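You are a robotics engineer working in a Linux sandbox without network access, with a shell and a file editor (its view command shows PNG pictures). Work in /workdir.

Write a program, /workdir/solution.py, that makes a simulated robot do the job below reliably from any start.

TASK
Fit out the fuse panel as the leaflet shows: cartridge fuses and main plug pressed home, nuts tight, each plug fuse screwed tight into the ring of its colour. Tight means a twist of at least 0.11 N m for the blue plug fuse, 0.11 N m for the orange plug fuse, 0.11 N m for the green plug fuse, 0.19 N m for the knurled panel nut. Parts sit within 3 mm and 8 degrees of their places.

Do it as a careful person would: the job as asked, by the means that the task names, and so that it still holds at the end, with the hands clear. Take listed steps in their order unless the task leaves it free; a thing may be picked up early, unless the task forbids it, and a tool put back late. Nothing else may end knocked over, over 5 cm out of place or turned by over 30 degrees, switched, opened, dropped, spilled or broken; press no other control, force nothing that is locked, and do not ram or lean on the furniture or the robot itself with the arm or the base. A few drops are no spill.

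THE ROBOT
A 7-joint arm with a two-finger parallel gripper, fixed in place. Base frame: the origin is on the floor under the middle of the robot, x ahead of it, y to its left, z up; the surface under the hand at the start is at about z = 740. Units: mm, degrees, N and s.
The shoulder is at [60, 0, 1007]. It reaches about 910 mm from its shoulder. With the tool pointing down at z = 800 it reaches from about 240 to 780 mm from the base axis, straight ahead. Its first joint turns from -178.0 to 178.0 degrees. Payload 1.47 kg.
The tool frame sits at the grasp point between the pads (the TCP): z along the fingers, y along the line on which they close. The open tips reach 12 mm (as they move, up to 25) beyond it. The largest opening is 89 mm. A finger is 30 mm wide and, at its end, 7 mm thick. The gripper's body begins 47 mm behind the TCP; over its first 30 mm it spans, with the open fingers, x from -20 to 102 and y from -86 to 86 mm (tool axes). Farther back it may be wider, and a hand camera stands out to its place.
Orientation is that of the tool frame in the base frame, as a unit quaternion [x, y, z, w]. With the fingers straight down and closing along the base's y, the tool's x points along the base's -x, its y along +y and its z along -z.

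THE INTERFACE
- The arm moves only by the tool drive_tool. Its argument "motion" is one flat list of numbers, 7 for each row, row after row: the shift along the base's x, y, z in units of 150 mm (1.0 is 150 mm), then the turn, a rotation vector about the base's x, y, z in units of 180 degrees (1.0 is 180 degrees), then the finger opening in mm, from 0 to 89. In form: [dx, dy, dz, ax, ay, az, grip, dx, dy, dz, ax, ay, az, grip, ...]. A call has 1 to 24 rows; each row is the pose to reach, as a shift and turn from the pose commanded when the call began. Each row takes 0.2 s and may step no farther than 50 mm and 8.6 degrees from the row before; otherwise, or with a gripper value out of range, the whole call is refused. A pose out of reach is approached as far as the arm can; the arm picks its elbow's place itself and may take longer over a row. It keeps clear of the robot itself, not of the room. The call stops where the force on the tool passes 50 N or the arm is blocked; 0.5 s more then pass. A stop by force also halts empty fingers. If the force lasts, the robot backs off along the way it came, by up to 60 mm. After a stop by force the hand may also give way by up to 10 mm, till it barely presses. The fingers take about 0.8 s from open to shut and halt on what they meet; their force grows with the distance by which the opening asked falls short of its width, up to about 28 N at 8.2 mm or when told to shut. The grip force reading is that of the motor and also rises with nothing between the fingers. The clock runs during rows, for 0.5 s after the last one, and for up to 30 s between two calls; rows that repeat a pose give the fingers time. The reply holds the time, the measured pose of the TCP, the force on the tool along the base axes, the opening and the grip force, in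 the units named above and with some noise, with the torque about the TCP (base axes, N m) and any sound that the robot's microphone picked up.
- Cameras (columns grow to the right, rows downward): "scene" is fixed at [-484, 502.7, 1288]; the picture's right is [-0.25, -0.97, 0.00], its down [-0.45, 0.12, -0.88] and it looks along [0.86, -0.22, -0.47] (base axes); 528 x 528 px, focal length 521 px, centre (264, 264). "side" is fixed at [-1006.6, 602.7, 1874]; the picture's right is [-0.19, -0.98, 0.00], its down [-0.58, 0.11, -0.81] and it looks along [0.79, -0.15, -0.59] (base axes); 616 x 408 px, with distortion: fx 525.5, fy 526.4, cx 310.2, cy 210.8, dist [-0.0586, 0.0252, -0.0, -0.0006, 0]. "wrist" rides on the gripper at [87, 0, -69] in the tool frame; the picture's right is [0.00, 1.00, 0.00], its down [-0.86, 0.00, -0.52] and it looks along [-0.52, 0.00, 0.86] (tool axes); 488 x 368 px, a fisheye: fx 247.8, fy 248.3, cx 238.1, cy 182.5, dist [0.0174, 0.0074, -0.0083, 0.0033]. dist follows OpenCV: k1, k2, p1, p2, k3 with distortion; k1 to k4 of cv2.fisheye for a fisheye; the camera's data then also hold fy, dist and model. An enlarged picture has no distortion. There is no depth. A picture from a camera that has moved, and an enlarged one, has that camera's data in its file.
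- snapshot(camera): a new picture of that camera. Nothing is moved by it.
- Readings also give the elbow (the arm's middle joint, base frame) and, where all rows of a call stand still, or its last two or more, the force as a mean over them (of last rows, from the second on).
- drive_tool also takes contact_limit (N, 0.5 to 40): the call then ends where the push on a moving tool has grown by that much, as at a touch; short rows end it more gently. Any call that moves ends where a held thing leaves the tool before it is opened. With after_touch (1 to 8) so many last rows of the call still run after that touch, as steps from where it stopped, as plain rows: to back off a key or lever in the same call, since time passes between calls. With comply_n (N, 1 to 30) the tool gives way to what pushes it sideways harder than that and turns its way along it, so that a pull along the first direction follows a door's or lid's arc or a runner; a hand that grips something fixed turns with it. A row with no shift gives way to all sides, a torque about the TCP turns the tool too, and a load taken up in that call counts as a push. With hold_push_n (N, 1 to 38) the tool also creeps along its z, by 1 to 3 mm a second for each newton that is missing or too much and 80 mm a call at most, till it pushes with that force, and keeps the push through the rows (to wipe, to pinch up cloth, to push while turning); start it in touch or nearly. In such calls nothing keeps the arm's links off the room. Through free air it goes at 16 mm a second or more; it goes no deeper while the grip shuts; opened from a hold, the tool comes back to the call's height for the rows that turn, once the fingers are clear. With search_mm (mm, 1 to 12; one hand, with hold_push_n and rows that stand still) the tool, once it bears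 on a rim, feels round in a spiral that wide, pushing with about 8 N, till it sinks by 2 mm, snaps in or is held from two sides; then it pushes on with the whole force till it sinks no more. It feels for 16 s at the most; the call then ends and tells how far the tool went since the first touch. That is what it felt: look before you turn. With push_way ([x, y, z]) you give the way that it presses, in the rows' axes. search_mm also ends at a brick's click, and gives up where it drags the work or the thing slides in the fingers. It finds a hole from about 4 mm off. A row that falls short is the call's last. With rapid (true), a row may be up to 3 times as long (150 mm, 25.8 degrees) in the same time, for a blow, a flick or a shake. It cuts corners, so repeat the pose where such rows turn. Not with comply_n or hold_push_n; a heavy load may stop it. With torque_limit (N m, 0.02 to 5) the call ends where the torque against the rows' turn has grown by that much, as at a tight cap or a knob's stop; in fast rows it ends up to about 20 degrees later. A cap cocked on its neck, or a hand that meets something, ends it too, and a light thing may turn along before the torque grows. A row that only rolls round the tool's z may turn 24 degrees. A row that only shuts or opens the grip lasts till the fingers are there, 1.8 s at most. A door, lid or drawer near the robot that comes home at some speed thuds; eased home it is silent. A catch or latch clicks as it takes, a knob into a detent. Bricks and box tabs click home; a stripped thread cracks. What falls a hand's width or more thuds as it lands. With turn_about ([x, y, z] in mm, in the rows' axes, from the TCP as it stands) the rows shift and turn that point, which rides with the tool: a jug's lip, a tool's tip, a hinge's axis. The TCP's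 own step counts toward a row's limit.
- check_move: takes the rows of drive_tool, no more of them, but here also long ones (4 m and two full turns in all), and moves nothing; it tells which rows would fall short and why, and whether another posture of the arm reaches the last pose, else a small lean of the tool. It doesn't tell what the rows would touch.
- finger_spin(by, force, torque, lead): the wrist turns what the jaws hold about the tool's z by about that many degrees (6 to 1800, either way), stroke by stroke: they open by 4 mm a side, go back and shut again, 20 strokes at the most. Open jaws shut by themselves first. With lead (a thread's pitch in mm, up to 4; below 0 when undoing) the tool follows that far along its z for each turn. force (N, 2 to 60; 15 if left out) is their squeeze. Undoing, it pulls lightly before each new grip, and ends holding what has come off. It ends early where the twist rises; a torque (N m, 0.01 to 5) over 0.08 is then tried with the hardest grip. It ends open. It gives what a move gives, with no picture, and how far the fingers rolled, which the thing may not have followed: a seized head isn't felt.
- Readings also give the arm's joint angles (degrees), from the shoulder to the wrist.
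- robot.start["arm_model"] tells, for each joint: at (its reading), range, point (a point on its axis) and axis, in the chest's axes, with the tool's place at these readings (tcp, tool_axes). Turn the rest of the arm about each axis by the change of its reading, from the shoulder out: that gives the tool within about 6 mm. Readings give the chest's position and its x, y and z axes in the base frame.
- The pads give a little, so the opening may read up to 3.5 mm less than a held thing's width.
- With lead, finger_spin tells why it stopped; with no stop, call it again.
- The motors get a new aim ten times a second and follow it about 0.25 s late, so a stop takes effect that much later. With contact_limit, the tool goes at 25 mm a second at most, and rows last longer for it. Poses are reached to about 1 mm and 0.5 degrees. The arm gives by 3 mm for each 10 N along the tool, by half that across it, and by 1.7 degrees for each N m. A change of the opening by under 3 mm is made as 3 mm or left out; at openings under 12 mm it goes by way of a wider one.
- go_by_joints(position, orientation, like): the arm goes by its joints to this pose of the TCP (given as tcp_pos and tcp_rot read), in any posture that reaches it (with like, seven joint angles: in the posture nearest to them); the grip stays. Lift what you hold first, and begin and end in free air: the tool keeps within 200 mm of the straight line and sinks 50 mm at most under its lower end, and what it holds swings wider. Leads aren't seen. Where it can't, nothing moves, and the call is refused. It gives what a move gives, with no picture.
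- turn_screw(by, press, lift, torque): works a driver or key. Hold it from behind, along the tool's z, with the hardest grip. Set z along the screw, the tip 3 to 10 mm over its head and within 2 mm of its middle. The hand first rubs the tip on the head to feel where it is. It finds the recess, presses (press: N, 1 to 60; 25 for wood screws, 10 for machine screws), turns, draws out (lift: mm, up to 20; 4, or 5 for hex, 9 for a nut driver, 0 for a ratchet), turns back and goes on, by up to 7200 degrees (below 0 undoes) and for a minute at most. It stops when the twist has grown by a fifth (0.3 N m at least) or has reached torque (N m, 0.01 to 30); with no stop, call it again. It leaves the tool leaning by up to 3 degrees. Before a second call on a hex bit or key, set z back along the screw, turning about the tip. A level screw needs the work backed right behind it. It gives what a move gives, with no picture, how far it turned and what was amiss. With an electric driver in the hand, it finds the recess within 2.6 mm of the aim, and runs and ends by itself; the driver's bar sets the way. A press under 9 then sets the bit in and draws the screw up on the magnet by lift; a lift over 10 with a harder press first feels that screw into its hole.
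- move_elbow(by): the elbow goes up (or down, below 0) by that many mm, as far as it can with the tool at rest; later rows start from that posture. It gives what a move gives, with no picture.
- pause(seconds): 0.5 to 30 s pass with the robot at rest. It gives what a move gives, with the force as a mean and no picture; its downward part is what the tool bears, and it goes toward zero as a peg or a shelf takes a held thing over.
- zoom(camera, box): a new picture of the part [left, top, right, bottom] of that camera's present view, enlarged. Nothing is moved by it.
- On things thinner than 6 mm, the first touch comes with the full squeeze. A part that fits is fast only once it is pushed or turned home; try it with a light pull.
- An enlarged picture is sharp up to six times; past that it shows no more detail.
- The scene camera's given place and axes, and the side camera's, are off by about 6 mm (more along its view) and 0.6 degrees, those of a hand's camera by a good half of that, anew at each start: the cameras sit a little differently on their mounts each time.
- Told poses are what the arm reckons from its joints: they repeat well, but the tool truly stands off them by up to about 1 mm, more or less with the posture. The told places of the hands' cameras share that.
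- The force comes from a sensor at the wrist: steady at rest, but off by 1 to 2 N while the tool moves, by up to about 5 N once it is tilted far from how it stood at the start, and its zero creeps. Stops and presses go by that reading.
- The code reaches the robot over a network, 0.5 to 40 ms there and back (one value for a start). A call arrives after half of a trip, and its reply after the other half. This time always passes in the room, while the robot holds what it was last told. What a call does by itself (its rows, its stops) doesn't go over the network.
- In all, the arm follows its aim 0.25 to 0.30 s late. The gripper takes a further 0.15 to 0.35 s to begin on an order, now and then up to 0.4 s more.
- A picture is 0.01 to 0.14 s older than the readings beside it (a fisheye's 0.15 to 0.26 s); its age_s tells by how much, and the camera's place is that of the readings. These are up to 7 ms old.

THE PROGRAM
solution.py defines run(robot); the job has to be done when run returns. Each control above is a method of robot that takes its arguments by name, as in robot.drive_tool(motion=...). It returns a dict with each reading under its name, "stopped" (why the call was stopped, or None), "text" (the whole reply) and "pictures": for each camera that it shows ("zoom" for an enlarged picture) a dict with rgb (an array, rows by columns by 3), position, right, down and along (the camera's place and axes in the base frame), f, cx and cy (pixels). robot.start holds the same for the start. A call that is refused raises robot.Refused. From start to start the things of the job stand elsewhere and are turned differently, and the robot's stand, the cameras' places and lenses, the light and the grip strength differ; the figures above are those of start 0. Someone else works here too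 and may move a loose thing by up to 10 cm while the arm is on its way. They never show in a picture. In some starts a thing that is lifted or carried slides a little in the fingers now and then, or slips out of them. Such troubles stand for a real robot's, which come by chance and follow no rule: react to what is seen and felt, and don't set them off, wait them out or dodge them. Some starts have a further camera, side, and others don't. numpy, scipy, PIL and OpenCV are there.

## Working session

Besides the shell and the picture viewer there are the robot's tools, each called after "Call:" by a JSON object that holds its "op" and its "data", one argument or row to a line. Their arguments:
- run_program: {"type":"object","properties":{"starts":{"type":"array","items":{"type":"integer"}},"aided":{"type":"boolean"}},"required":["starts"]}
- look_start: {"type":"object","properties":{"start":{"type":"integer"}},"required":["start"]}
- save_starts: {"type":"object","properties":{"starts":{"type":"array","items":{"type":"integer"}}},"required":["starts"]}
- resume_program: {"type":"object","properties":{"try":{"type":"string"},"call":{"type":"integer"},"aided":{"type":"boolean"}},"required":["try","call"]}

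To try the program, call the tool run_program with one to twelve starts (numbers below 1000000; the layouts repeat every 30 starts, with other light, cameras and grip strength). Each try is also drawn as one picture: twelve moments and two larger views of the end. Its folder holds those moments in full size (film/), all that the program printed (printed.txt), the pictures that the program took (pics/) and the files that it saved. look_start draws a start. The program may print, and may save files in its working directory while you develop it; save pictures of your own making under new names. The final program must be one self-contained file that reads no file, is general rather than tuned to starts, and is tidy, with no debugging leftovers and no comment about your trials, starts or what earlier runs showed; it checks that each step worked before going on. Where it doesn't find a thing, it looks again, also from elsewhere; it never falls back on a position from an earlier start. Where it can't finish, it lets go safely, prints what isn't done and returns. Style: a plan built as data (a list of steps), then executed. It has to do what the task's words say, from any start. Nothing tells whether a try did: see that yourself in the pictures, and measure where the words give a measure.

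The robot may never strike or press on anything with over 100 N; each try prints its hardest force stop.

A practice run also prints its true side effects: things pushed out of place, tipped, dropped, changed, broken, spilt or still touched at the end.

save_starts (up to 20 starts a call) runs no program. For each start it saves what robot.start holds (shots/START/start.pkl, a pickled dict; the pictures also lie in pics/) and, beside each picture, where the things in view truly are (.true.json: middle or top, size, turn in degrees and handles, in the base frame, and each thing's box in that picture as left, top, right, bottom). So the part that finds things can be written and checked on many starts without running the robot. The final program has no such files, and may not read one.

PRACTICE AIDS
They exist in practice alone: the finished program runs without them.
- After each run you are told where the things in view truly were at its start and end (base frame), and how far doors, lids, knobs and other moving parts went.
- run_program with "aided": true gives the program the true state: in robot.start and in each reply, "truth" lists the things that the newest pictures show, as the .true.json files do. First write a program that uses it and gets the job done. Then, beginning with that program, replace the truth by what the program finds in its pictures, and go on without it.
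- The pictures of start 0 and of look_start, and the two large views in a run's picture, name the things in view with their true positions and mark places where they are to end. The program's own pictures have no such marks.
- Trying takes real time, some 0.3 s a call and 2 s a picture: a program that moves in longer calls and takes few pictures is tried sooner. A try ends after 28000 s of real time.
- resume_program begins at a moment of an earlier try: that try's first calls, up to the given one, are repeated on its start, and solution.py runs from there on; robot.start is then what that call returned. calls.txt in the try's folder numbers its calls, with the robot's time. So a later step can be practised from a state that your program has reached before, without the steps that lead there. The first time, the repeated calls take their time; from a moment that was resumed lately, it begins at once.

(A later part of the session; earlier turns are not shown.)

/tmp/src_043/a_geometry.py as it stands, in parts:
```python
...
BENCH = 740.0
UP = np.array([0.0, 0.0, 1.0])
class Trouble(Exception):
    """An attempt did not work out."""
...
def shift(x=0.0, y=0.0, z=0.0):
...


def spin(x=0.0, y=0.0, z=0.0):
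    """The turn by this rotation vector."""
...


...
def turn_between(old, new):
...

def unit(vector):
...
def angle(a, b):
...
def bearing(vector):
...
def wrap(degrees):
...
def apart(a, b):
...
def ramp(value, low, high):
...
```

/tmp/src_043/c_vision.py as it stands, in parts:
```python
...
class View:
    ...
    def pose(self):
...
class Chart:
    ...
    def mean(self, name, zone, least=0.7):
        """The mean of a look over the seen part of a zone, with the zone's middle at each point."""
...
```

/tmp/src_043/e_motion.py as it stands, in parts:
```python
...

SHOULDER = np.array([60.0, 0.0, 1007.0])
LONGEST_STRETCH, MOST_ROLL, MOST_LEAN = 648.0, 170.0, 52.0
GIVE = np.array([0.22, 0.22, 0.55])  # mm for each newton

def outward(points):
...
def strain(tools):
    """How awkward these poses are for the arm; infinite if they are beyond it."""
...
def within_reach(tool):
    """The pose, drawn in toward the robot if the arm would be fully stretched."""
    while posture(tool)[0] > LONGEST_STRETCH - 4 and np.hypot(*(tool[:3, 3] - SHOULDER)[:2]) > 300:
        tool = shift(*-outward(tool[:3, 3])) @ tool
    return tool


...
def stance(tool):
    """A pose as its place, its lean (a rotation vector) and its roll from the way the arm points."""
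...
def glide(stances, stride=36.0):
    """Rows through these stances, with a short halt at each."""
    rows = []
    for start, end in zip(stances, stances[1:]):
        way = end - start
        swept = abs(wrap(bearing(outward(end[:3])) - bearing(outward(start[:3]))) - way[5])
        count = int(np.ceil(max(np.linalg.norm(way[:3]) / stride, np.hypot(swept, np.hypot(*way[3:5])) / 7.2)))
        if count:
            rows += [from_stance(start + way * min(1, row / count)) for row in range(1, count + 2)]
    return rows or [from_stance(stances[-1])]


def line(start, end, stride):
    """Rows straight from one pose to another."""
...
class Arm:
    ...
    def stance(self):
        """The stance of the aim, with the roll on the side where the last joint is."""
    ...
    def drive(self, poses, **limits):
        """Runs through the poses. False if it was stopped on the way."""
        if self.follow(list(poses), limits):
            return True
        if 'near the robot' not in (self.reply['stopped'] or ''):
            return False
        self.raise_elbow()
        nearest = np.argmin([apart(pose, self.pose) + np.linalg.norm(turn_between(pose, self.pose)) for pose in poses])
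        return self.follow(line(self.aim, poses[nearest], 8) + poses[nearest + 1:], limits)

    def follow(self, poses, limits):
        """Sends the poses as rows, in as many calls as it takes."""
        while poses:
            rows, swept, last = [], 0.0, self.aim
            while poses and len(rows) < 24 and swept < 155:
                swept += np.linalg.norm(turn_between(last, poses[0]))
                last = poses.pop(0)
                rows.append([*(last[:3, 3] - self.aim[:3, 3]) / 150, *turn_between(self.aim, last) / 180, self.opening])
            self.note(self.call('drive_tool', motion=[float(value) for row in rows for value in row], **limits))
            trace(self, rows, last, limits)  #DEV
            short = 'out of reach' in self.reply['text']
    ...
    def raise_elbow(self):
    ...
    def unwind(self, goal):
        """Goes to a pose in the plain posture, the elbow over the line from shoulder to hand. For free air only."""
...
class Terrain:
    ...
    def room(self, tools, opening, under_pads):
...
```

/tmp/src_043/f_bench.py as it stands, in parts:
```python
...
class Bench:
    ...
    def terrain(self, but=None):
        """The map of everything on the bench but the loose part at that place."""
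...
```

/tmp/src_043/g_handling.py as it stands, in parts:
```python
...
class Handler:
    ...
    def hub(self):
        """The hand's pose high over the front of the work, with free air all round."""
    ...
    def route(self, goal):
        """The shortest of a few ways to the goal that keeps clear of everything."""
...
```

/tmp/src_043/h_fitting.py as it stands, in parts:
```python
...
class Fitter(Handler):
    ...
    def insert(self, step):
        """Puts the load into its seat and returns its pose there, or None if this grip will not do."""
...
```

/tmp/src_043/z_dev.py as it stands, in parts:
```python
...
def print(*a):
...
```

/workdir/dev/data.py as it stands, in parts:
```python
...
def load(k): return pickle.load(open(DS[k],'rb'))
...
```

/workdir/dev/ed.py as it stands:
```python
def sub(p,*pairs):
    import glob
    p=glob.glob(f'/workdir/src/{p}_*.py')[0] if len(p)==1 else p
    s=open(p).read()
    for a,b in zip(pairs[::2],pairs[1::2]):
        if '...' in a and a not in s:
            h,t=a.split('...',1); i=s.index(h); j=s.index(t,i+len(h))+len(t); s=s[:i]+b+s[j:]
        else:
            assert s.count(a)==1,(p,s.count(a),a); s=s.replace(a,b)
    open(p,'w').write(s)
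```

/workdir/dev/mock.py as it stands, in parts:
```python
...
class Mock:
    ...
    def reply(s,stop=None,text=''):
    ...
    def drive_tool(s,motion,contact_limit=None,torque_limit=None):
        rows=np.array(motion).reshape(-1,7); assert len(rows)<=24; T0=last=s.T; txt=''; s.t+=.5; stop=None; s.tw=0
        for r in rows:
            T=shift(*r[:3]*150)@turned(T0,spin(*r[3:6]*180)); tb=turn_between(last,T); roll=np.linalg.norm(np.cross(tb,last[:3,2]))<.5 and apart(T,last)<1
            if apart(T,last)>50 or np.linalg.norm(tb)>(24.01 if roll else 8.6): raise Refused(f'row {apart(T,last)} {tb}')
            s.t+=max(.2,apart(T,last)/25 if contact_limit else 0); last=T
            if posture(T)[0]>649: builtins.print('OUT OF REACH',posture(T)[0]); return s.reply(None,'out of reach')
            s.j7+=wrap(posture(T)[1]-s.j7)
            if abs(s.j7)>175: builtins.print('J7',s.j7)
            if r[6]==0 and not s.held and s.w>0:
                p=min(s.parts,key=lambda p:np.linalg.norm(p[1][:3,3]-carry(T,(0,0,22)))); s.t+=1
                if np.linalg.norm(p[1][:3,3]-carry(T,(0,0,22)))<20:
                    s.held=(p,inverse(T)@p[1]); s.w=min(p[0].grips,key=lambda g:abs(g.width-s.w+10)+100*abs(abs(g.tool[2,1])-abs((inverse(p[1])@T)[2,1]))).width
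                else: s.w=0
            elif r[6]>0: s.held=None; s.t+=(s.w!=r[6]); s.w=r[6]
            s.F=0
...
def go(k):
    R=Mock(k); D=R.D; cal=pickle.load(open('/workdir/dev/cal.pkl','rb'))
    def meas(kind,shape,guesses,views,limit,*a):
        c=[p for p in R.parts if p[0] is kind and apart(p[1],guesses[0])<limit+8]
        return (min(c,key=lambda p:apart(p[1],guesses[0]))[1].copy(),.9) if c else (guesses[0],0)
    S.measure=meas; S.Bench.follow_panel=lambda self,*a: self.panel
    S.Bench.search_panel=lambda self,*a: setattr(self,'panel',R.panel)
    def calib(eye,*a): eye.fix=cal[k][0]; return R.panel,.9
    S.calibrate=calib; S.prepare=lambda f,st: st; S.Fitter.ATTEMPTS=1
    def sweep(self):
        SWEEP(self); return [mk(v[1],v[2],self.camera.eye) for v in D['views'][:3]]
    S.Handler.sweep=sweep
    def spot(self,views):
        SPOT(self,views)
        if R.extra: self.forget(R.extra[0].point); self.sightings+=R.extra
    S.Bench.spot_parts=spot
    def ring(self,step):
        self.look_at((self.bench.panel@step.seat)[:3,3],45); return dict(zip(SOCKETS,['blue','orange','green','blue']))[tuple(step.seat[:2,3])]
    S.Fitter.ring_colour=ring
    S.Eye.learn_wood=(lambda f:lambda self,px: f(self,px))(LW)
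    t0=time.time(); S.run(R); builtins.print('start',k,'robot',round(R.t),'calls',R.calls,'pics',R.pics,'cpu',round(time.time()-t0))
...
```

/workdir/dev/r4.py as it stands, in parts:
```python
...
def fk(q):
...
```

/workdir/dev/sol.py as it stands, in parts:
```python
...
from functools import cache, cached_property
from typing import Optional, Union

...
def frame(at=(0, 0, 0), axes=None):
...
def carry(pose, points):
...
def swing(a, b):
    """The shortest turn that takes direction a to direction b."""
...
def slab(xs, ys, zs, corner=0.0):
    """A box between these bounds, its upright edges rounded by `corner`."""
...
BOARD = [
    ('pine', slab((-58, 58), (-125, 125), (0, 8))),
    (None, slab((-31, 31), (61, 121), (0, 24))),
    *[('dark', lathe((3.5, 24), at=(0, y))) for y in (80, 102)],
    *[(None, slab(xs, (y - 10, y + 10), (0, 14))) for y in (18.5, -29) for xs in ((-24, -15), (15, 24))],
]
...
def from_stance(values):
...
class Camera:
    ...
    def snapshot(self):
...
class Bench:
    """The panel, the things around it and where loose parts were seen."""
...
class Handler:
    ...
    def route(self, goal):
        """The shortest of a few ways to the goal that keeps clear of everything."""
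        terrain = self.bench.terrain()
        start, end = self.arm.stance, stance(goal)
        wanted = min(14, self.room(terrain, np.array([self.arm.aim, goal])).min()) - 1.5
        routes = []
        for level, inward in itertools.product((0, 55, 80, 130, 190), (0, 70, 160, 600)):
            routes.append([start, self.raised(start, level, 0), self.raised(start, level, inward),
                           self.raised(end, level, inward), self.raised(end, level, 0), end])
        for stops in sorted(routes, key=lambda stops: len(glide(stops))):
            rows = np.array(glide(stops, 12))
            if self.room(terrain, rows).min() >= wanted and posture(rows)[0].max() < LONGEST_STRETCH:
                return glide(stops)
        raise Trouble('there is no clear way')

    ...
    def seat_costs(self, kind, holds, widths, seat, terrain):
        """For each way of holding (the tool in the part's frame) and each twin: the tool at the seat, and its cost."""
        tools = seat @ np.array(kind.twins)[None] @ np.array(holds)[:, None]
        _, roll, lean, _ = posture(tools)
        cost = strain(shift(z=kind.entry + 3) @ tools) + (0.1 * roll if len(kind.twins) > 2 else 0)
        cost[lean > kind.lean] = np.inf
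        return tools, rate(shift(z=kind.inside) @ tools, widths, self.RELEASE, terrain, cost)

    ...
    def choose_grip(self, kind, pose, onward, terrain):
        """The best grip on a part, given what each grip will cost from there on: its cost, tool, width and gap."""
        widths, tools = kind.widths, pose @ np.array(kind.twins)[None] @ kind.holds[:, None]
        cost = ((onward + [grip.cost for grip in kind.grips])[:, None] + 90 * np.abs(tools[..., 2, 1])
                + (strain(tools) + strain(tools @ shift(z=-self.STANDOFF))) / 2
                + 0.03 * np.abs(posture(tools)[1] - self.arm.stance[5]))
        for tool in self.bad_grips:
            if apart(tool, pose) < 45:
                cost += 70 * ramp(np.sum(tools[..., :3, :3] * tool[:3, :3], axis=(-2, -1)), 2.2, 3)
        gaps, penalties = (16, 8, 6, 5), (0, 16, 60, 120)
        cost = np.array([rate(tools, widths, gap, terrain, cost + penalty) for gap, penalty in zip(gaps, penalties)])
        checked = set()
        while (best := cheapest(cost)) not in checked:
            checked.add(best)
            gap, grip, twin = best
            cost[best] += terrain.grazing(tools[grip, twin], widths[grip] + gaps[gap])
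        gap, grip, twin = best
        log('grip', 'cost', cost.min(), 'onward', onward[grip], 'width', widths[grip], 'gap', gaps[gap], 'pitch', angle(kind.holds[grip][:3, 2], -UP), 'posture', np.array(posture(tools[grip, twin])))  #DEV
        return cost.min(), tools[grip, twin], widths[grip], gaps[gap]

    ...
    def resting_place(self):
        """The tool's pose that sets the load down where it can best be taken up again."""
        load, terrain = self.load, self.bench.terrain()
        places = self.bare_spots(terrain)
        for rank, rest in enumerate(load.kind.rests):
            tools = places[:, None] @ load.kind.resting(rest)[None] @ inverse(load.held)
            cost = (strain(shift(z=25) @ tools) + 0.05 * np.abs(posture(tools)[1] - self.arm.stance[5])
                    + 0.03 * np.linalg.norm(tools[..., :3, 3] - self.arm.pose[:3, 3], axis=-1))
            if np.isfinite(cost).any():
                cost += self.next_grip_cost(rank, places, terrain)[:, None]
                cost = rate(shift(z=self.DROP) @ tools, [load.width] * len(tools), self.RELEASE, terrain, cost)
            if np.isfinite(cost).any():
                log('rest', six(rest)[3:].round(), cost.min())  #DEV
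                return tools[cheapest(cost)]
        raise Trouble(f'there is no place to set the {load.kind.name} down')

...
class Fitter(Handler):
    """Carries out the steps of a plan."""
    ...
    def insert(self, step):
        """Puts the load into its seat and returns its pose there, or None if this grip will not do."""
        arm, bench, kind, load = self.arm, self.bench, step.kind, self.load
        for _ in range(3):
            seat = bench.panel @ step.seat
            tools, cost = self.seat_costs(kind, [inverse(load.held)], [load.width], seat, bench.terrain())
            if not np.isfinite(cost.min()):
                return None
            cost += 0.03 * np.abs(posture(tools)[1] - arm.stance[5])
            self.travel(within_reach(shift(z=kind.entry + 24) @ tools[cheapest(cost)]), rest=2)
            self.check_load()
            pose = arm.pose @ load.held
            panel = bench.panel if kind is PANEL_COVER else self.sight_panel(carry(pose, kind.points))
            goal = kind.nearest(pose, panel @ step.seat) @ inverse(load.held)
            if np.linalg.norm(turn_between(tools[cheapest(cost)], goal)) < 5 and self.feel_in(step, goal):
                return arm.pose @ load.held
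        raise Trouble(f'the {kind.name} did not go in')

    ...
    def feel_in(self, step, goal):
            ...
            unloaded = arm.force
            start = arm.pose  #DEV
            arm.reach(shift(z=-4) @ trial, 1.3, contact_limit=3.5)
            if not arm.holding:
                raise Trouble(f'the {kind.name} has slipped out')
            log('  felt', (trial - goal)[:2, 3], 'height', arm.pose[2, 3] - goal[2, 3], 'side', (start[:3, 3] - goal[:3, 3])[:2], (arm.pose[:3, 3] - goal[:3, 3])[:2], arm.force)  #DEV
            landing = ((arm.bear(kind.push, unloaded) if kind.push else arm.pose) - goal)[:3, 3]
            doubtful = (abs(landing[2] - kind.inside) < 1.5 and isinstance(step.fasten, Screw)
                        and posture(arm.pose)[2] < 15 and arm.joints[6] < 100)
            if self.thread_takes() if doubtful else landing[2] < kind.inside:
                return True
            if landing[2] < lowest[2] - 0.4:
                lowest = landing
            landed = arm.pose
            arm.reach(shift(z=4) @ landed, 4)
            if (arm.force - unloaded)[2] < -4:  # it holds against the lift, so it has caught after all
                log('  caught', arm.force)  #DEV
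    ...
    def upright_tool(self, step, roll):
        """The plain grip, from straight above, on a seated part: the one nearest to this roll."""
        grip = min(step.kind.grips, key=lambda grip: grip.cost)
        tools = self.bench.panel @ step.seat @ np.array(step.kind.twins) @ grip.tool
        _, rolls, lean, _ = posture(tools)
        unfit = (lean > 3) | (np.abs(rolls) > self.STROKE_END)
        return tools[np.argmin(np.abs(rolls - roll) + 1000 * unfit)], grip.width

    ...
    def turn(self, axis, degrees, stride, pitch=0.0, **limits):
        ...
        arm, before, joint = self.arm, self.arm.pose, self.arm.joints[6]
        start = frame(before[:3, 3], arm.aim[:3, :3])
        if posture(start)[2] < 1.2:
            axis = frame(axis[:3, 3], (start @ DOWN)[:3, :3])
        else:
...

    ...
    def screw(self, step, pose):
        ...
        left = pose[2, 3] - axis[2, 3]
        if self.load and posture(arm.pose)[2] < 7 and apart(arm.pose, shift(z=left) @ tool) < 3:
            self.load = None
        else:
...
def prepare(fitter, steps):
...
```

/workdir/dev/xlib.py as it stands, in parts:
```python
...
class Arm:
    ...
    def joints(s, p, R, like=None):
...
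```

```bash
cd /workdir; cat > /tmp/e1.py <<'EOF'
import sys; sys.path.insert(0,'/workdir/dev')
from ed import sub
sub('a', 'from typing import Optional, Union', 'from typing import NamedTuple, Optional, Union')
sub('e', 'def posture(tools):...np.abs(angle(z, np.cross(UP, ahead)) - 90)\n', '''class Posture(NamedTuple):
    """How the arm stands, in its plain posture, to bring the tool to a pose."""
    stretch: np.ndarray  # how far the wrist is from the shoulder
    bend: np.ndarray  # the last joint but one; near zero, a sideways lean spins the wrist round
    roll: np.ndarray  # the last joint
    lean: np.ndarray
    sideways: np.ndarray  # the part of the lean that is across the arm


def posture(tools):
    at, x, z = tools[..., :3, 3], tools[..., :3, 0], tools[..., :3, 2]
    ahead = outward(at)
    across = unit(ahead - z * np.sum(ahead * z, axis=-1, keepdims=True))
    wrist = at - 247 * z - 76 * across - SHOULDER
    stretch = np.linalg.norm(wrist, axis=-1)
    fold = np.arccos(np.minimum((FOREARM ** 2 + stretch ** 2 - UPPER_ARM ** 2) / (2 * FOREARM * stretch), 1))
    dip = np.arctan2(-z[..., 2], np.sum(ahead * z, axis=-1))
    bend = np.degrees(dip - fold) + 90 - angle(wrist, UP) - ELBOW_KINK
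    roll = np.degrees(np.arctan2(np.sum(np.cross(across, x) * z, axis=-1), np.sum(across * x, axis=-1)))
    return Posture(stretch, bend, roll, angle(z, -UP), np.abs(angle(z, np.cross(UP, ahead)) - 90))
''',
'LONGEST_STRETCH, MOST_ROLL', 'LONGEST_STRETCH, MOST_ROLL') if False else None
s=open('/workdir/src/e_motion.py').read()
sub('e', 'def posture(tools):...np.abs(angle(z, np.cross(UP, ahead)) - 90)\n', '''class Posture(NamedTuple):
    """How the arm stands, in its plain posture, to bring the tool to a pose."""
    stretch: np.ndarray  # how far the wrist is from the shoulder
    bend: np.ndarray  # the last joint but one; near zero, a sideways lean spins the wrist round
    roll: np.ndarray  # the last joint
    lean: np.ndarray
    sideways: np.ndarray  # the part of the lean that is across the arm


def posture(tools):
    at, x, z = tools[..., :3, 3], tools[..., :3, 0], tools[..., :3, 2]
    ahead = outward(at)
    across = unit(ahead - z * np.sum(ahead * z, axis=-1, keepdims=True))
    wrist = at - 247 * z - 76 * across - SHOULDER
    stretch = np.linalg.norm(wrist, axis=-1)
    fold = np.arccos(np.minimum((FOREARM ** 2 + stretch ** 2 - UPPER_ARM ** 2) / (2 * FOREARM * stretch), 1))
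    dip = np.arctan2(-z[..., 2], np.sum(ahead * z, axis=-1))
    bend = np.degrees(dip - fold) + 90 - angle(wrist, UP) - ELBOW_KINK
    roll = np.degrees(np.arctan2(np.sum(np.cross(across, x) * z, axis=-1), np.sum(across * x, axis=-1)))
    return Posture(stretch, bend, roll, angle(z, -UP), np.abs(angle(z, np.cross(UP, ahead)) - 90))
''',
'SHOULDER = np.array([60.0, 0.0, 1007.0])\n', 'SHOULDER = np.array([60.0, 0.0, 1007.0])\nUPPER_ARM, FOREARM, ELBOW_KINK = 297.7, 351.2, 12.75\n',
'    stretch, roll, lean, sideways = posture(tools)...return np.where(able, cost, np.inf)', '''    stretch, bend, roll, lean, sideways = posture(tools)
    cost = (0.2 * lean + sideways * (0.15 + ramp(stretch, 560, 640)) + 15 * ramp(np.abs(roll), 140, MOST_ROLL)
            + 30 * ramp(stretch, 590, LONGEST_STRETCH) ** 2 + 30 * ramp(stretch, 330, 220) + 40 * ramp(bend, 15, -20))
    spare_roll = MOST_ROLL - np.abs(roll) - sideways - 70 * ramp(bend, 25, 0)
    return np.where((stretch < LONGEST_STRETCH) & (stretch > 210) & (lean < MOST_LEAN) & (spare_roll > 0), cost, np.inf)''',
'while posture(tool)[0] >', 'while posture(tool).stretch >',
'''        swept = abs(wrap(bearing(outward(end[:3])) - bearing(outward(start[:3]))) - way[5])
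''', '''        bearings = bearing(outward(np.linspace(start[:3], end[:3], 9)).T)
        swept = np.abs(8 * wrap(np.diff(bearings)) - way[5]).max()
''',
'''        self.raise_elbow()
        nearest = np.argmin(...limits)
''', '''        self.raise_elbow()
        return self.rejoin(poses[self.progress(poses):], limits)

    def progress(self, poses):
        """Which of the poses the tool is nearest to."""
        return np.argmin([apart(pose, self.pose) + np.linalg.norm(turn_between(pose, self.pose)) for pose in poses])

    def rejoin(self, poses, limits):
        return self.follow(line(self.aim, poses[0], 8) + poses[1:], limits)

    def retrace(self, poses):
        """Goes back to the first of the poses, through those that it has passed."""
        self.rejoin(poses[:max(1, self.progress(poses))][::-1], {})
''')
sub('g', 'posture(rows)[0].max()', 'posture(rows).stretch.max()',
'''        _, roll, lean, _ = posture(tools)
        cost = strain(shift(z=kind.entry + 3) @ tools) + (0.1 * roll if len(kind.twins) > 2 else 0)
        cost[lean > kind.lean] = np.inf''', '''        seated = posture(tools)
        cost = strain(shift(z=kind.entry + 3) @ tools) + (0.1 * seated.roll if len(kind.twins) > 2 else 0)
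        cost[seated.lean > kind.lean] = np.inf''',
'0.03 * np.abs(posture(tools)[1] -', '0.03 * np.abs(posture(tools).roll -',
'0.05 * np.abs(posture(tools)[1] -', '0.05 * np.abs(posture(tools).roll -',
'    def travel(self, goal, rest=1):..."out of reach"})\')\n', '''    def untangle(self):
        """Brings the arm back to its plain posture: the last joint off its stop first, then the rest at the hub."""
        arm = self.arm
        if abs(arm.joints[6]) > MOST_ROLL:
            rows = np.array([arm.aim @ spin(z=-np.sign(arm.joints[6]) * turn) for turn in range(8, 97, 8)])
            arm.drive(list(rows[np.minimum.accumulate(self.room(self.bench.terrain(), rows)) > 3]))
        arm.drive(self.route(self.hub()))
        if arm.pose[2, 3] > BENCH + 170:
            arm.unwind(self.hub())

    def travel(self, goal, rest=1):
        """Goes to a pose through free air. Where the joints run out, it turns back and comes by way of the hub."""
        arm = self.arm
        arm.raise_elbow()
        for _ in range(2):
            if arm.tangled:
                self.untangle()
            start, rows = arm.aim, self.route(goal) + [goal] * rest
            if arm.drive(rows):
                break
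            if arm.reply['stopped']:
                raise Trouble(f'the arm did not get there ({arm.reply["stopped"]})')
            arm.retrace([start] + rows)
        else:
            raise Trouble('the arm does not reach there')
''')
sub('h', 'posture(tools)[1] - arm.stance[5]', 'posture(tools).roll - arm.stance[5]', 'posture(arm.pose)[2] < 15', 'posture(arm.pose).lean < 15',
'''        _, rolls, lean, _ = posture(tools)
        unfit = (lean > 3) | (np.abs(rolls) > self.STROKE_END)
        return tools[np.argmin(np.abs(rolls - roll) + 1000 * unfit)], grip.width''', '''        postures = posture(tools)
        unfit = (postures.lean > 3) | (np.abs(postures.roll) > self.STROKE_END)
        return tools[np.argmin(np.abs(postures.roll - roll) + 1000 * unfit)], grip.width''',
'posture(start)[2] < 1.2', 'posture(start).lean < 1.2', 'posture(arm.pose)[2] < 7', 'posture(arm.pose).lean < 7')
sub('/workdir/dev/mock.py', 's.j7+=wrap(posture(T)[1]-s.j7)', 's.j7+=wrap(posture(T).roll-s.j7)')
EOF
python3 /tmp/e1.py && python3 dev/build.py && cat dev/build.py && cd dev && cat > /tmp/t1.py <<'EOF'
import sys; sys.path.insert(0,'/workdir/dev')
from mock import *
pr=builtins.print
Q,T=pickle.load(open('/tmp/qt.pkl','rb'))
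p=posture(T); plain=(np.abs(Q[:,2])<6)&(np.abs(Q[:,4])<8)
e=p.bend[plain]-Q[plain,5]; pr(plain.sum(), e.mean(), e.std(), np.abs(e).max())
d=np.abs(wrap(Q[:,6]-p.roll))-p.sideways
for lo,hi in ((-60,-20),(-20,0),(0,12),(12,25),(25,40),(40,200)):
    m=(p.bend>lo)&(p.bend<=hi); pr(lo,hi,m.sum(),np.percentile(d[m],[50,90,99,100]).round(), np.isinf(strain(T[m])).mean().round(2))
EOF
python3 /tmp/t1.py; bash mk.sh 0
```

```text
import sys,glob,re
final='--final' in sys.argv
out=''
for f in sorted(glob.glob('/workdir/src/*.py')):
    if final and f.endswith('_dev.py'): continue
    for l in open(f):
        if '#DEV' in l and final: continue
        out+=l
open('/workdir/solution.py','w').write(out); open('/workdir/dev/sol.py','w').write(out)
2378 -0.04061977496764141 0.08684768685432528 0.8299405277799963
-60 -20 66 [ 22.  60. 107. 109.] 0.18
-20 0 156 [ 38.  65. 110. 127.] 0.38
0 12 122 [ 17.  26. 126. 129.] 0.39
12 25 200 [ 7. 16. 27. 29.] 0.04
25 40 1750 [  3.  11.  19. 145.] 0.0
40 200 9941 [  5.  15.  25. 146.] 0.01
19,-4,g16,p90|5,-4,g16,p90|1,0,g16,p0|-13,-13,g16,p0|-11,-13,g16,p0|12,-7,g16,p20|-1,-12,g16,p0|7,-7,g16,p10|-12,-12,g16,p0|1,0,g16,p0|start 0 robot 874 calls 459 pics 92 cpu 26
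|
```

```bash
cd /workdir; ls runs/043_start87/k*.pkl | tail -3; grep -n "wall\|leaflet" runs/043_start87/log.txt | head -2; python3 - <<'EOF'
import pickle,glob
f=sorted(glob.glob('/workdir/runs/043_start87/k*.pkl'))[-1]
import numpy as np
np.set_printoptions(precision=3,suppress=True)
print(pickle.load(open(f,'rb'))['panel'])
EOF
sed -n 696,699p runs/043_start87/calls.txt | cut -c1-300
```

```text
runs/043_start87/k002_survey.pkl
runs/043_start87/k014_survey.pkl
runs/043_start87/k033_survey.pkl
6:30/46 wall 417.21 0.02 leaflet [-10.85 155.25   0.     0.    -0.    -8.09]
8:47/80 wall 414.00 0.00 leaflet [-15.61 152.83  -0.01   0.     0.    -7.1 ]
[[  0.709   0.705   0.    569.179]
 [ -0.705   0.709   0.    385.841]
 [  0.      0.      1.    740.487]
 [  0.      0.      0.      1.   ]]
696 1127.1 s drive_tool
697 1129.2 s drive_tool
698 1134.5 s drive_tool
699 1135.5 s drive_tool
```

```bash
cd /workdir; cat > /tmp/t87.txt <<'EOF'


def run(robot):
    if 'wrist' not in robot.start.get('pictures', {}):
        robot.start['pictures'] = robot.snapshot(camera='wrist')['pictures']
    f = Fitter(robot); prepare(f, [])
    arm = f.arm; arm.opening = 0
    b = f.bench = Bench(shift(569.2, 385.8, 740.5) @ spin(z=-44.85))
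    b.tall = [carry(b.panel, slab((-900, 600), (250, 700), (300,)))]
    b.things = {'board': (BOARD, b.panel @ shift(-266, -60))}
    start = arm.aim
    if arm.joints[6] < -170:
        arm.fell_short = True
        f.untangle()
        print('untangled', arm.joints, arm.pose[:3, 3])
        return
    lean = swing(-UP, start[:3, 2])
    goal = frame((176, 547, 800), Rotation.from_quat(QUAT).as_matrix()) @ spin(z=-12)
    print(stance(start), stance(goal), posture(goal), strain(goal))
    try:
        f.travel(goal)
    except Trouble as t:
        print(t)
    print('after', arm.joints, arm.pose[:3, 3])
    f.travel(f.hub())
    print('hub', arm.joints, arm.pose[:3, 3])
EOF
cd dev; python3 - <<'EOF'
from r4 import *
T=fk([113,34,-17,124,75,-22,-176]); q=Rot.from_matrix(T[:3,:3]).as_quat()
open('/workdir/solution.py','w').write(open('/workdir/dev/sol.py').read()+open('/tmp/t87.txt').read().replace('QUAT',str(q.tolist())))
builtins.print(T[:3,3],posture(T))
EOF
```

```text
[170.95 549.92 801.54] Posture(stretch=np.float64(363.23935568455755), bend=np.float64(-20.696453112143658), roll=np.float64(-111.71582298483061), lean=np.float64(41.91702227987187), sideways=np.float64(17.663507434546105))
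```

Call:
{"op": "resume_program", "data": {
  "try": "043_start87",
  "call": 698
}}

```text
start 87: the program ran to its end; ended at 1141 s after 4 calls; force stops 0; side effects: fp main is still touched; picture: runs/044_start87/film.png
truly, at the start (base frame, mm): panel cover middle [458.0, 249.0, 751.0], turned -39.0 degrees; cartridge fuse middle [329.0, 498.0, 761.0], turned -43.0 degrees; cartridge fuse middle [361.0, 533.0, 761.0], turned -43.0 degrees; knurled panel nut middle [232.0, 405.0, 747.0], turned 42.0 degrees; knurled panel nut middle [295.0, 659.0, 747.0], turned -20.0 degrees; blue plug fuse middle [725.0, 28.0, 758.0], turned 35.0 degrees; orange plug fuse middle [768.0, 91.0, 758.0], turned 92.0 degrees; green plug fuse middle [678.0, -17.0, 758.0], turned 155.0 degrees; blue plug fuse middle [745.0, 271.0, 758.0], turned -56.0 degrees; main plug middle [340.0, 649.0, 758.0], turned -53.0 degrees; fuse panel middle [569.0, 385.0, 763.0], turned -45.0 degrees; fuse parts board middle [349.0, 519.0, 752.0], turned -43.0 degrees; drilled fuse block middle [693.0, 156.0, 751.0], turned -45.0 degrees; fuse panel leaflet middle [741.0, 564.0, 873.0], turned -52.0 degrees
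truly, at the end (base frame, mm): panel cover middle [568.0, 385.0, 785.0], turned -45.0 degrees; cartridge fuse middle [482.0, 435.0, 763.0], turned 135.0 degrees; cartridge fuse middle [518.0, 473.0, 763.0], turned -45.0 degrees; knurled panel nut middle [472.0, 482.0, 784.0], turned -155.0 degrees; knurled panel nut middle [666.0, 288.0, 784.0], turned 145.0 degrees; blue plug fuse middle [610.0, 299.0, 775.0], turned -94.0 degrees; orange plug fuse middle [655.0, 344.0, 775.0], turned -72.0 degrees; green plug fuse middle [571.0, 338.0, 775.0], turned -10.0 degrees; blue plug fuse middle [616.0, 383.0, 775.0], turned -170.0 degrees; main plug middle [420.0, 290.0, 950.0], turned -123.0 degrees; fuse panel middle [569.0, 385.0, 763.0], turned -45.0 degrees; fuse parts board middle [350.0, 520.0, 752.0], turned -43.0 degrees; drilled fuse block middle [693.0, 156.0, 751.0], turned -45.0 degrees; fuse panel leaflet middle [741.0, 564.0, 873.0], turned -52.0 degrees
truly, parts that move: green mailer right inner wall turns from 90 (shut) to 0 (open) degrees: -0 at the start, -0 to -0 on the way, -0 at the end; green mailer right wall top turns from 90 (shut) to 0 (open) degrees: -0 at the start, -0 to -0 on the way, -0 at the end; green mailer right outer wall turns from 90 (shut) to 0 (open) degrees: -0 at the start, -0 to -0 on the way, -0 at the end; green mailer right front ear turns from 90 (shut) to 0 (open) degrees: -0 at the start, -0 to -0 on the way, -0 at the end; green mailer right back ear turns from 90 (shut) to 0 (open) degrees: 0 at the start, 0 to 0 on the way, 0 at the end; green mailer right lid wing turns from 90 (shut) to 0 (open) degrees: 0 at the start, 0 to 0 on the way, 0 at the end
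untangled [3.8, 42.3, 64.0, 79.2, 142.0, -81.3, -175.3] [421.4 292.9 969.9]
```

```bash
cd /workdir; cat runs/044_start87/trace.txt | cut -c1-330; tail -5 runs/044_start87/calls.txt
```

```text
1134/0 drops [] /workdir/runs/044_start87
    1137.6 12  p [175.8 546.7 802.3] lag [-0.5  0.5  0.3] F [-1.1, 1.1, -2.3] Mz -0.1 w 42.9 q [ 95  33   2 122  76 -31 -88] []
    1140.6 12  p [421.4 292.9 969.9] lag [-0.45  0.59  0.6 ] F [-0.5, 0.2, -0.8] Mz 0.05 w 42.9 q [   4   42   64   79  142  -81 -175] []
1141/6 unwind [3.8, 42.3, 64.0, 79.2, 142.0, -81.3, -175.3]
1141/6 >> untangled [3.8, 42.3, 64.0, 79.2, 142.0, -81.3, -175.3] [421.4 292.9 969.9]
697 1129.2 s drive_tool
698 1134.5 s drive_tool
699 1134.5 s snapshot
700 1137.6 s drive_tool
701 1140.6 s drive_tool
```

```bash
cd /workdir; for f in runs/0[234]*/trace.txt; do grep -A1 -E "^[0-9]+/[0-9]+ unwind" $f | grep -v '^--' | sed -e 's/  */ /g' | paste - - | awk -v f=$(dirname $f) '{print f, $0}' | sed -e 's/lag.* q / q /' -e 's#runs/##' | cut -c1-170; done | awk '$2+0>20' | head -50
```

```text
020_start40 117/169 unwind [14.8, -24.0, 27.6, 137.1, 11.8, 64.7, 27.4]	 118.4 0 unwind p [314.2 257.9 971.3]  q [ 37 -21 8 137 3 64 34] []
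020_start41 1027/1666 unwind [95.1, 12.3, -47.9, 106.0, 10.0, 66.0, -31.4]	 1029.1 0 unwind p [383.9 400.2 970.5]  q [ 49 8 2 106 0 65 -24] []
022_start34 112/145 unwind [7.5, -13.1, 35.4, 127.7, 8.6, 63.5, 15.2]	 112.9 0 unwind p [350. 293.4 970.4]  q [ 44 -11 1 128 0 63 22] []
024_start34 110/137 unwind [7.7, -13.6, 35.2, 128.1, 8.7, 63.1, 15.0]	 111.9 0 unwind p [349.9 294. 970. ]  q [ 44 -11 2 128 0 62 22] []
025_start34 486/536 unwind [83.7, -13.6, -35.7, 127.9, -8.8, 63.5, -15.5]	 487.5 0 unwind p [349.8 293.7 970.1]  q [ 49 -11 -3 128 0 63 -22] []
025_start37 286/316 unwind [87.5, 0.4, -54.6, 116.3, 0.5, 63.0, -22.8]	 287.9 0 unwind p [456.5 257.6 970.5]  q [ 87 1 -55 116 1 64 -24] []
025_start37 1058/1439 unwind [-7.7, 0.3, 40.8, 116.1, 0.0, 63.4, 21.6]	 1059.4 0 unwind p [455.5 257.9 971. ]  q [ -8 1 41 116 -1 64 22] []
028_start32 162/270 unwind [7.1, -13.4, 35.7, 127.9, 8.9, 63.3, 15.0]	 163.2 0 unwind p [349.7 294.2 969.5]  q [ 43 -11 2 128 0 63 22] []
028_start76 27/43 unwind [81.3, -13.3, -40.2, 127.0, -9.6, 63.8, -25.7]	 28.9 0 unwind p [387.6 256.9 969.9]  q [ 40 -10 -2 127 0 63 -33] []
028_start78 1120/1870 unwind [88.6, 11.3, -40.8, 105.7, 8.5, 66.0, -29.6]	 1121.3 0 unwind p [385.3 400.3 970.3]  q [ 50 9 0 106 0 66 -24] []
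029_start32 620/804 unwind [88.9, -14.5, -40.6, 127.9, -10.3, 63.6, -14.4]	 621.9 0 unwind p [349.8 294. 970.3]  q [ 49 -11 -3 128 -1 63 -22] []
029_start32 831/1174 unwind [84.0, -13.7, -36.0, 128.1, -9.1, 63.0, -15.5]	 832.1 0 unwind p [350.1 293.7 970.4]  q [ 49 -11 -3 128 -1 63 -22] []
031_start38 27/47 unwind [80.2, -13.3, -33.0, 128.1, -8.3, 63.5, -23.3]	 28.5 0 unwind p [352.1 289.7 969.9]  q [ 48 -11 -3 128 -1 63 -30] []
035_start93 28/50 unwind [62.2, -21.3, -22.0, 136.1, -8.7, 64.2, -28.7]	 29.2 0 unwind p [350.3 225. 969.6]  q [ 42 -20 -4 136 -2 64 -35] []
041_start25 894/1964 unwind [2.7, 40.2, 79.2, 95.2, 139.6, -79.2, -171.5]	 897.0 13 p [656.5 216.9 797.7]  q [ -1 53 44 84 112 -38 -124] []
041_start25 908/1987 unwind [3.5, 37.0, 75.4, 95.1, 143.2, -77.1, -142.5]	 913.8 0 unwind p [314.7 330. 970.8]  q [ 49 -10 3 127 0 63 5] []
042_start55 181/325 unwind [9.1, -14.0, 40.3, 127.6, 10.0, 63.2, 19.2]	 182.6 0 unwind p [312.8 329.5 970.1]  q [ 51 -10 1 128 0 63 27] []
042_start55 971/1697 unwind [39.5, -10.4, 12.3, 127.3, 2.3, 63.0, -29.2]	 971.6 0 unwind p [314.2 329.2 969.8]  q [ 57 -10 -4 127 -1 63 -27] []
043_start82 802/1354 unwind [160.2, 33.3, -130.8, 135.8, 26.6, 69.7, 0.6]	 805.7 0 unwind p [348.5 222.7 970.3]  q [ 33 -20 4 137 2 64 23] []
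043_start84 954/1348 unwind [18.1, -10.7, 38.6, 125.2, 7.7, 63.4, 23.3]	 955.1 0 unwind p [278.8 365.7 970.2]  q [ 57 -8 2 126 0 63 29] []
043_start85 941/1466 unwind [1.6, 42.2, 81.9, 95.9, 137.8, -80.3, -160.6]	 946.4 0 unwind p [313.6 327.9 970.2]  q [ 50 -10 2 128 0 63 -19] []
043_start87 784/1259 unwind [133.8, 8.3, -97.5, 117.3, 8.9, 64.1, 19.9]	 786.4 0 unwind p [420.2 293.1 970.4]  q [ 63 -1 -23 117 0 64 27] []
044_start87 1141/6 unwind [3.8, 42.3, 64.0, 79.2, 142.0, -81.3, -175.3]	1141/6 >> untangled [3.8, 42.3, 64.0, 79.2, 142.0, -81.3, -175.3] [421.4 292.9 969.9]
```

```bash
cd /workdir; cat > /tmp/t87b.txt <<'EOF'


def run(robot):
    if 'wrist' not in robot.start.get('pictures', {}):
        robot.start['pictures'] = robot.snapshot(camera='wrist')['pictures']
    f = Fitter(robot); prepare(f, [])
    arm = f.arm; arm.opening = 0
    b = f.bench = Bench(shift(569.2, 385.8, 740.5) @ spin(z=-44.85))
    print(arm.stance)
    for dz, roll in itertools.product((0, -60), (arm.stance[5], -90, -45, 0, 45, 90)):
        goal = from_stance(np.r_[carry(b.panel, (-40, -170, 230 + dz)), 0, 0, roll])
        like = [bearing(outward(goal[:3, 3])), 0, 0, 110, 0, 80, stance(goal)[5]]
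        try:
            r = robot.go_by_joints(position=goal[:3, 3].tolist(), like=[float(v) for v in like], orientation=Rotation.from_matrix(goal[:3, :3]).as_quat().tolist())
            print(dz, roll, r['joint angles'], r['text']); break
        except robot.Refused as e:
            print(dz, roll, e)
EOF
cat dev/sol.py /tmp/t87b.txt > solution.py
```

```text
(no output)
```

Call:
{"op": "resume_program", "data": {
  "try": "044_start87",
  "call": 701
}}

```text
start 87: the program ran to its end; ended at 1141 s after 13 calls; force stops 0; side effects: fp main is still touched; picture: runs/045_start87/film.png
truly, at the start (base frame, mm): panel cover middle [458.0, 249.0, 751.0], turned -39.0 degrees; cartridge fuse middle [329.0, 498.0, 761.0], turned -43.0 degrees; cartridge fuse middle [361.0, 533.0, 761.0], turned -43.0 degrees; knurled panel nut middle [232.0, 405.0, 747.0], turned 42.0 degrees; knurled panel nut middle [295.0, 659.0, 747.0], turned -20.0 degrees; blue plug fuse middle [725.0, 28.0, 758.0], turned 35.0 degrees; orange plug fuse middle [768.0, 91.0, 758.0], turned 92.0 degrees; green plug fuse middle [678.0, -17.0, 758.0], turned 155.0 degrees; blue plug fuse middle [745.0, 271.0, 758.0], turned -56.0 degrees; main plug middle [340.0, 649.0, 758.0], turned -53.0 degrees; fuse panel middle [569.0, 385.0, 763.0], turned -45.0 degrees; fuse parts board middle [349.0, 519.0, 752.0], turned -43.0 degrees; drilled fuse block middle [693.0, 156.0, 751.0], turned -45.0 degrees; fuse panel leaflet middle [741.0, 564.0, 873.0], turned -52.0 degrees
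truly, at the end (base frame, mm): panel cover middle [568.0, 385.0, 785.0], turned -45.0 degrees; knurled panel nut middle [472.0, 482.0, 784.0], turned -155.0 degrees; knurled panel nut middle [666.0, 288.0, 784.0], turned 145.0 degrees; blue plug fuse middle [610.0, 299.0, 775.0], turned -94.0 degrees; orange plug fuse middle [655.0, 344.0, 775.0], turned -72.0 degrees; green plug fuse middle [571.0, 338.0, 775.0], turned -10.0 degrees; blue plug fuse middle [616.0, 383.0, 775.0], turned -170.0 degrees; main plug middle [420.0, 290.0, 950.0], turned -123.0 degrees; fuse panel middle [569.0, 385.0, 763.0], turned -45.0 degrees; fuse parts board middle [350.0, 520.0, 752.0], turned -43.0 degrees; drilled fuse block middle [693.0, 156.0, 751.0], turned -45.0 degrees; fuse panel leaflet middle [741.0, 564.0, 873.0], turned -52.0 degrees
truly, parts that move: green mailer right inner wall turns from 90 (shut) to 0 (open) degrees: -0 at the start, -0 to -0 on the way, -0 at the end; green mailer right wall top turns from 90 (shut) to 0 (open) degrees: -0 at the start, -0 to -0 on the way, -0 at the end; green mailer right outer wall turns from 90 (shut) to 0 (open) degrees: -0 at the start, -0 to -0 on the way, -0 at the end; green mailer right front ear turns from 90 (shut) to 0 (open) degrees: -0 at the start, -0 to -0 on the way, -0 at the end; green mailer right back ear turns from 90 (shut) to 0 (open) degrees: 0 at the start, 0 to 0 on the way, 0 at the end; green mailer right lid wing turns from 90 (shut) to 0 (open) degrees: 0 at the start, 0 to 0 on the way, 0 at the end
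[421.3  293.   970.1   -0.14  -0.22 -23.38]
0 -23.378297384177756 it found no way there; nothing moved
0 -90 it found no way there; nothing moved
0 -45 it found no way there; nothing moved
0 0 it found no way there; nothing moved
0 45 it found no way there; nothing moved
0 90 it found no way there; nothing moved
-60 -23.378297384177756 it found no way there; nothing moved
-60 -90 it found no way there; nothing moved
-60 -45 it found no way there; nothing moved
-60 0 it found no way there; nothing moved
-60 45 it found no way there; nothing moved
-60 90 it found no way there; nothing moved
```

```bash
cd /workdir; sed -i 's/^    print(arm.stance)/    arm.drive([arm.aim @ spin(z=turn) for turn in (15, 30, 45)]); print(arm.joints)/' /tmp/t87b.txt; cat dev/sol.py /tmp/t87b.txt > solution.py
```

```text
(no output)
```

Call:
{"op": "resume_program", "data": {
  "try": "044_start87",
  "call": 701
}}

```text
start 87: the program ran to its end; ended at 1142 s after 14 calls; force stops 0; side effects: fp main is still touched; picture: runs/046_start87/film.png
truly, at the start (base frame, mm): panel cover middle [458.0, 249.0, 751.0], turned -39.0 degrees; cartridge fuse middle [329.0, 498.0, 761.0], turned -43.0 degrees; cartridge fuse middle [361.0, 533.0, 761.0], turned -43.0 degrees; knurled panel nut middle [232.0, 405.0, 747.0], turned 42.0 degrees; knurled panel nut middle [295.0, 659.0, 747.0], turned -20.0 degrees; blue plug fuse middle [725.0, 28.0, 758.0], turned 35.0 degrees; orange plug fuse middle [768.0, 91.0, 758.0], turned 92.0 degrees; green plug fuse middle [678.0, -17.0, 758.0], turned 155.0 degrees; blue plug fuse middle [745.0, 271.0, 758.0], turned -56.0 degrees; main plug middle [340.0, 649.0, 758.0], turned -53.0 degrees; fuse panel middle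 [569.0, 385.0, 763.0], turned -45.0 degrees; fuse parts board middle [349.0, 519.0, 752.0], turned -43.0 degrees; drilled fuse block middle [693.0, 156.0, 751.0], turned -45.0 degrees; fuse panel leaflet middle [741.0, 564.0, 873.0], turned -52.0 degrees
truly, at the end (base frame, mm): panel cover middle [568.0, 385.0, 785.0], turned -45.0 degrees; knurled panel nut middle [472.0, 482.0, 784.0], turned -155.0 degrees; knurled panel nut middle [666.0, 288.0, 784.0], turned 145.0 degrees; blue plug fuse middle [610.0, 299.0, 775.0], turned -94.0 degrees; orange plug fuse middle [655.0, 344.0, 775.0], turned -72.0 degrees; green plug fuse middle [571.0, 338.0, 775.0], turned -10.0 degrees; blue plug fuse middle [616.0, 383.0, 775.0], turned -170.0 degrees; main plug middle [418.0, 292.0, 950.0], turned -169.0 degrees; fuse panel middle [569.0, 385.0, 763.0], turned -45.0 degrees; fuse parts board middle [350.0, 520.0, 752.0], turned -43.0 degrees; drilled fuse block middle [693.0, 156.0, 751.0], turned -45.0 degrees; fuse panel leaflet middle [741.0, 564.0, 873.0], turned -52.0 degrees
truly, parts that move: green mailer right inner wall turns from 90 (shut) to 0 (open) degrees: -0 at the start, -0 to -0 on the way, -0 at the end; green mailer right wall top turns from 90 (shut) to 0 (open) degrees: -0 at the start, -0 to -0 on the way, -0 at the end; green mailer right outer wall turns from 90 (shut) to 0 (open) degrees: -0 at the start, -0 to -0 on the way, -0 at the end; green mailer right front ear turns from 90 (shut) to 0 (open) degrees: -0 at the start, -0 to -0 on the way, -0 at the end; green mailer right back ear turns from 90 (shut) to 0 (open) degrees: 0 at the start, 0 to 0 on the way, 0 at the end; green mailer right lid wing turns from 90 (shut) to 0 (open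) degrees: 0 at the start, 0 to 0 on the way, 0 at the end
[7.6, 38.2, 54.9, 78.7, 148.6, -78.5, -134.7]
0 21.621702615822244 it found no way there; nothing moved
0 -90 it found no way there; nothing moved
0 -45 it found no way there; nothing moved
0 0 it found no way there; nothing moved
0 45 it found no way there; nothing moved
0 90 it found no way there; nothing moved
-60 21.621702615822244 it found no way there; nothing moved
-60 -90 it found no way there; nothing moved
-60 -45 it found no way there; nothing moved
-60 0 it found no way there; nothing moved
-60 45 it found no way there; nothing moved
-60 90 it found no way there; nothing moved
```

```bash
cd /workdir; cat > /tmp/t87b.txt <<'EOF'


def run(robot):
    if 'wrist' not in robot.start.get('pictures', {}):
        robot.start['pictures'] = robot.snapshot(camera='wrist')['pictures']
    f = Fitter(robot); prepare(f, [])
    arm = f.arm; arm.opening = 0
    b = f.bench = Bench(shift(569.2, 385.8, 740.5) @ spin(z=-44.85))
    for off in ((0, 0, 150), (0, 0, 300), (0, -100, 0), (0, -100, 200), (-150, 0, 0), (150, 0, 0), (-150, 0, 150), (150, 0, 150)):
        goal = from_stance(np.r_[carry(b.panel, np.add((-40, -170, 230), off)), 0, 0, 0])
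        like = [bearing(outward(goal[:3, 3])), 0, 0, 110, 0, 80, stance(goal)[5]]
        try:
            r = robot.go_by_joints(position=goal[:3, 3].tolist(), like=[float(v) for v in like], orientation=Rotation.from_matrix(goal[:3, :3]).as_quat().tolist())
            print(off, r['joint angles'], r['text']); break
        except robot.Refused as e:
            print(off, e)
EOF
cat dev/sol.py /tmp/t87b.txt > solution.py
```

```text
(no output)
```

Call:
{"op": "resume_program", "data": {
  "try": "044_start87",
  "call": 701
}}

```text
start 87: the program ran to its end; ended at 1141 s after 9 calls; force stops 0; side effects: fp main is still touched; picture: runs/047_start87/film.png
truly, at the start (base frame, mm): panel cover middle [458.0, 249.0, 751.0], turned -39.0 degrees; cartridge fuse middle [329.0, 498.0, 761.0], turned -43.0 degrees; cartridge fuse middle [361.0, 533.0, 761.0], turned -43.0 degrees; knurled panel nut middle [232.0, 405.0, 747.0], turned 42.0 degrees; knurled panel nut middle [295.0, 659.0, 747.0], turned -20.0 degrees; blue plug fuse middle [725.0, 28.0, 758.0], turned 35.0 degrees; orange plug fuse middle [768.0, 91.0, 758.0], turned 92.0 degrees; green plug fuse middle [678.0, -17.0, 758.0], turned 155.0 degrees; blue plug fuse middle [745.0, 271.0, 758.0], turned -56.0 degrees; main plug middle [340.0, 649.0, 758.0], turned -53.0 degrees; fuse panel middle [569.0, 385.0, 763.0], turned -45.0 degrees; fuse parts board middle [349.0, 519.0, 752.0], turned -43.0 degrees; drilled fuse block middle [693.0, 156.0, 751.0], turned -45.0 degrees; fuse panel leaflet middle [741.0, 564.0, 873.0], turned -52.0 degrees
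truly, at the end (base frame, mm): panel cover middle [568.0, 385.0, 785.0], turned -45.0 degrees; knurled panel nut middle [472.0, 482.0, 784.0], turned -155.0 degrees; knurled panel nut middle [666.0, 288.0, 784.0], turned 145.0 degrees; blue plug fuse middle [610.0, 299.0, 775.0], turned -94.0 degrees; orange plug fuse middle [655.0, 344.0, 775.0], turned -72.0 degrees; green plug fuse middle [571.0, 338.0, 775.0], turned -10.0 degrees; blue plug fuse middle [616.0, 383.0, 775.0], turned -170.0 degrees; main plug middle [420.0, 290.0, 950.0], turned -123.0 degrees; fuse panel middle [569.0, 385.0, 763.0], turned -45.0 degrees; fuse parts board middle [350.0, 520.0, 752.0], turned -43.0 degrees; drilled fuse block middle [693.0, 156.0, 751.0], turned -45.0 degrees; fuse panel leaflet middle [741.0, 564.0, 873.0], turned -52.0 degrees
truly, parts that move: green mailer right inner wall turns from 90 (shut) to 0 (open) degrees: -0 at the start, -0 to -0 on the way, -0 at the end; green mailer right wall top turns from 90 (shut) to 0 (open) degrees: -0 at the start, -0 to -0 on the way, -0 at the end; green mailer right outer wall turns from 90 (shut) to 0 (open) degrees: -0 at the start, -0 to -0 on the way, -0 at the end; green mailer right front ear turns from 90 (shut) to 0 (open) degrees: -0 at the start, -0 to -0 on the way, -0 at the end; green mailer right back ear turns from 90 (shut) to 0 (open) degrees: 0 at the start, 0 to 0 on the way, 0 at the end; green mailer right lid wing turns from 90 (shut) to 0 (open) degrees: 0 at the start, 0 to 0 on the way, 0 at the end
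(0, 0, 150) it found no way there; nothing moved
(0, 0, 300) it found no way there; nothing moved
(0, -100, 0) it found no way there; nothing moved
(0, -100, 200) it found no way there; nothing moved
(-150, 0, 0) it found no way there; nothing moved
(150, 0, 0) it found no way there; nothing moved
(-150, 0, 150) it found no way there; nothing moved
(150, 0, 150) it found no way there; nothing moved
```

```bash
cd /workdir; cat > /tmp/e2.py <<'EOF'
import sys; sys.path.insert(0,'/workdir/dev')
from ed import sub
sub('e', '''            + 30 * ramp(stretch, 590, LONGEST_STRETCH) ** 2...cost, np.inf)''', '''            + 30 * ramp(stretch, 590, LONGEST_STRETCH) ** 2 + 30 * ramp(stretch, 330, 220) + 20 * ramp(bend, 25, 5))
    spare_roll = MOST_ROLL - np.abs(roll) - sideways - 40 * ramp(bend, 25, 5)
    able = (stretch < LONGEST_STRETCH) & (stretch > 210) & (lean < MOST_LEAN) & (bend > 5) & (spare_roll > 0)
    return np.where(able, cost, np.inf)''')
EOF
python3 /tmp/e2.py; python3 dev/build.py; cd dev; (timeout 560 python3 pl.py plug 0 80 > /tmp/p_plug.txt 2>&1 &) ; timeout 560 python3 pl.py fuse 0 100 > /tmp/p_fuse.txt 2>&1; cat /tmp/p_plug.txt /tmp/p_fuse.txt
```

```text
plug seed 15 panel 533,491 main plug att [ 0. 61.  0.] at [-222.   79.] z22 r 826 picks 1 the main plug cannot be gripped where it lies
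plug {3: 35, 1: 29, 2: 15, 'fail': 1}
fuse seed 0 panel 625,-30 plug fuse 3 att [180.   0.   0.] at [166. 107.] z18 r 758 picks 1 the blue plug fuse cannot be gripped where it lies
fuse seed 11 panel 675,20 plug fuse 1 att [78.  0.  0.] at [388.  12.] z15 r 779 picks 1 the blue plug fuse cannot be gripped where it lies
fuse seed 31 panel 525,70 plug fuse 4 att [180.   0.   0.] at [ 395. -118.] z18 r 521 picks 1 the blue plug fuse cannot be gripped where it lies
fuse seed 38 panel 499,385 plug fuse 2 att [78.  0.  0.] at [182.  58.] z15 r 732 picks 1 the blue plug fuse cannot be gripped where it lies
fuse seed 41 panel 499,315 plug fuse 4 att [180.   0.   0.] at [245.  12.] z18 r 697 picks 1 the blue plug fuse cannot be gripped where it lies
fuse seed 74 panel 534,279 plug fuse 4 att [180.   0.   0.] at [391.  10.] z18 r 817 picks 1 the blue plug fuse cannot be gripped where it lies
fuse seed 75 panel 499,315 plug fuse 1 att [180.   0.   0.] at [ 369. -235.] z18 r 604 picks 1 the blue plug fuse cannot be gripped where it lies
fuse seed 91 panel 428,456 plug fuse 2 att [180.   0.   0.] at [362. 119.] z18 r 818 picks 1 the blue plug fuse cannot be gripped where it lies
fuse seed 99 panel 533,491 plug fuse 3 att [180.   0.   0.] at [275.   7.] z18 r 792 picks 1 the blue plug fuse cannot be gripped where it lies
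fuse {'fail': 9, 1: 34, 3: 23, 2: 34}
```

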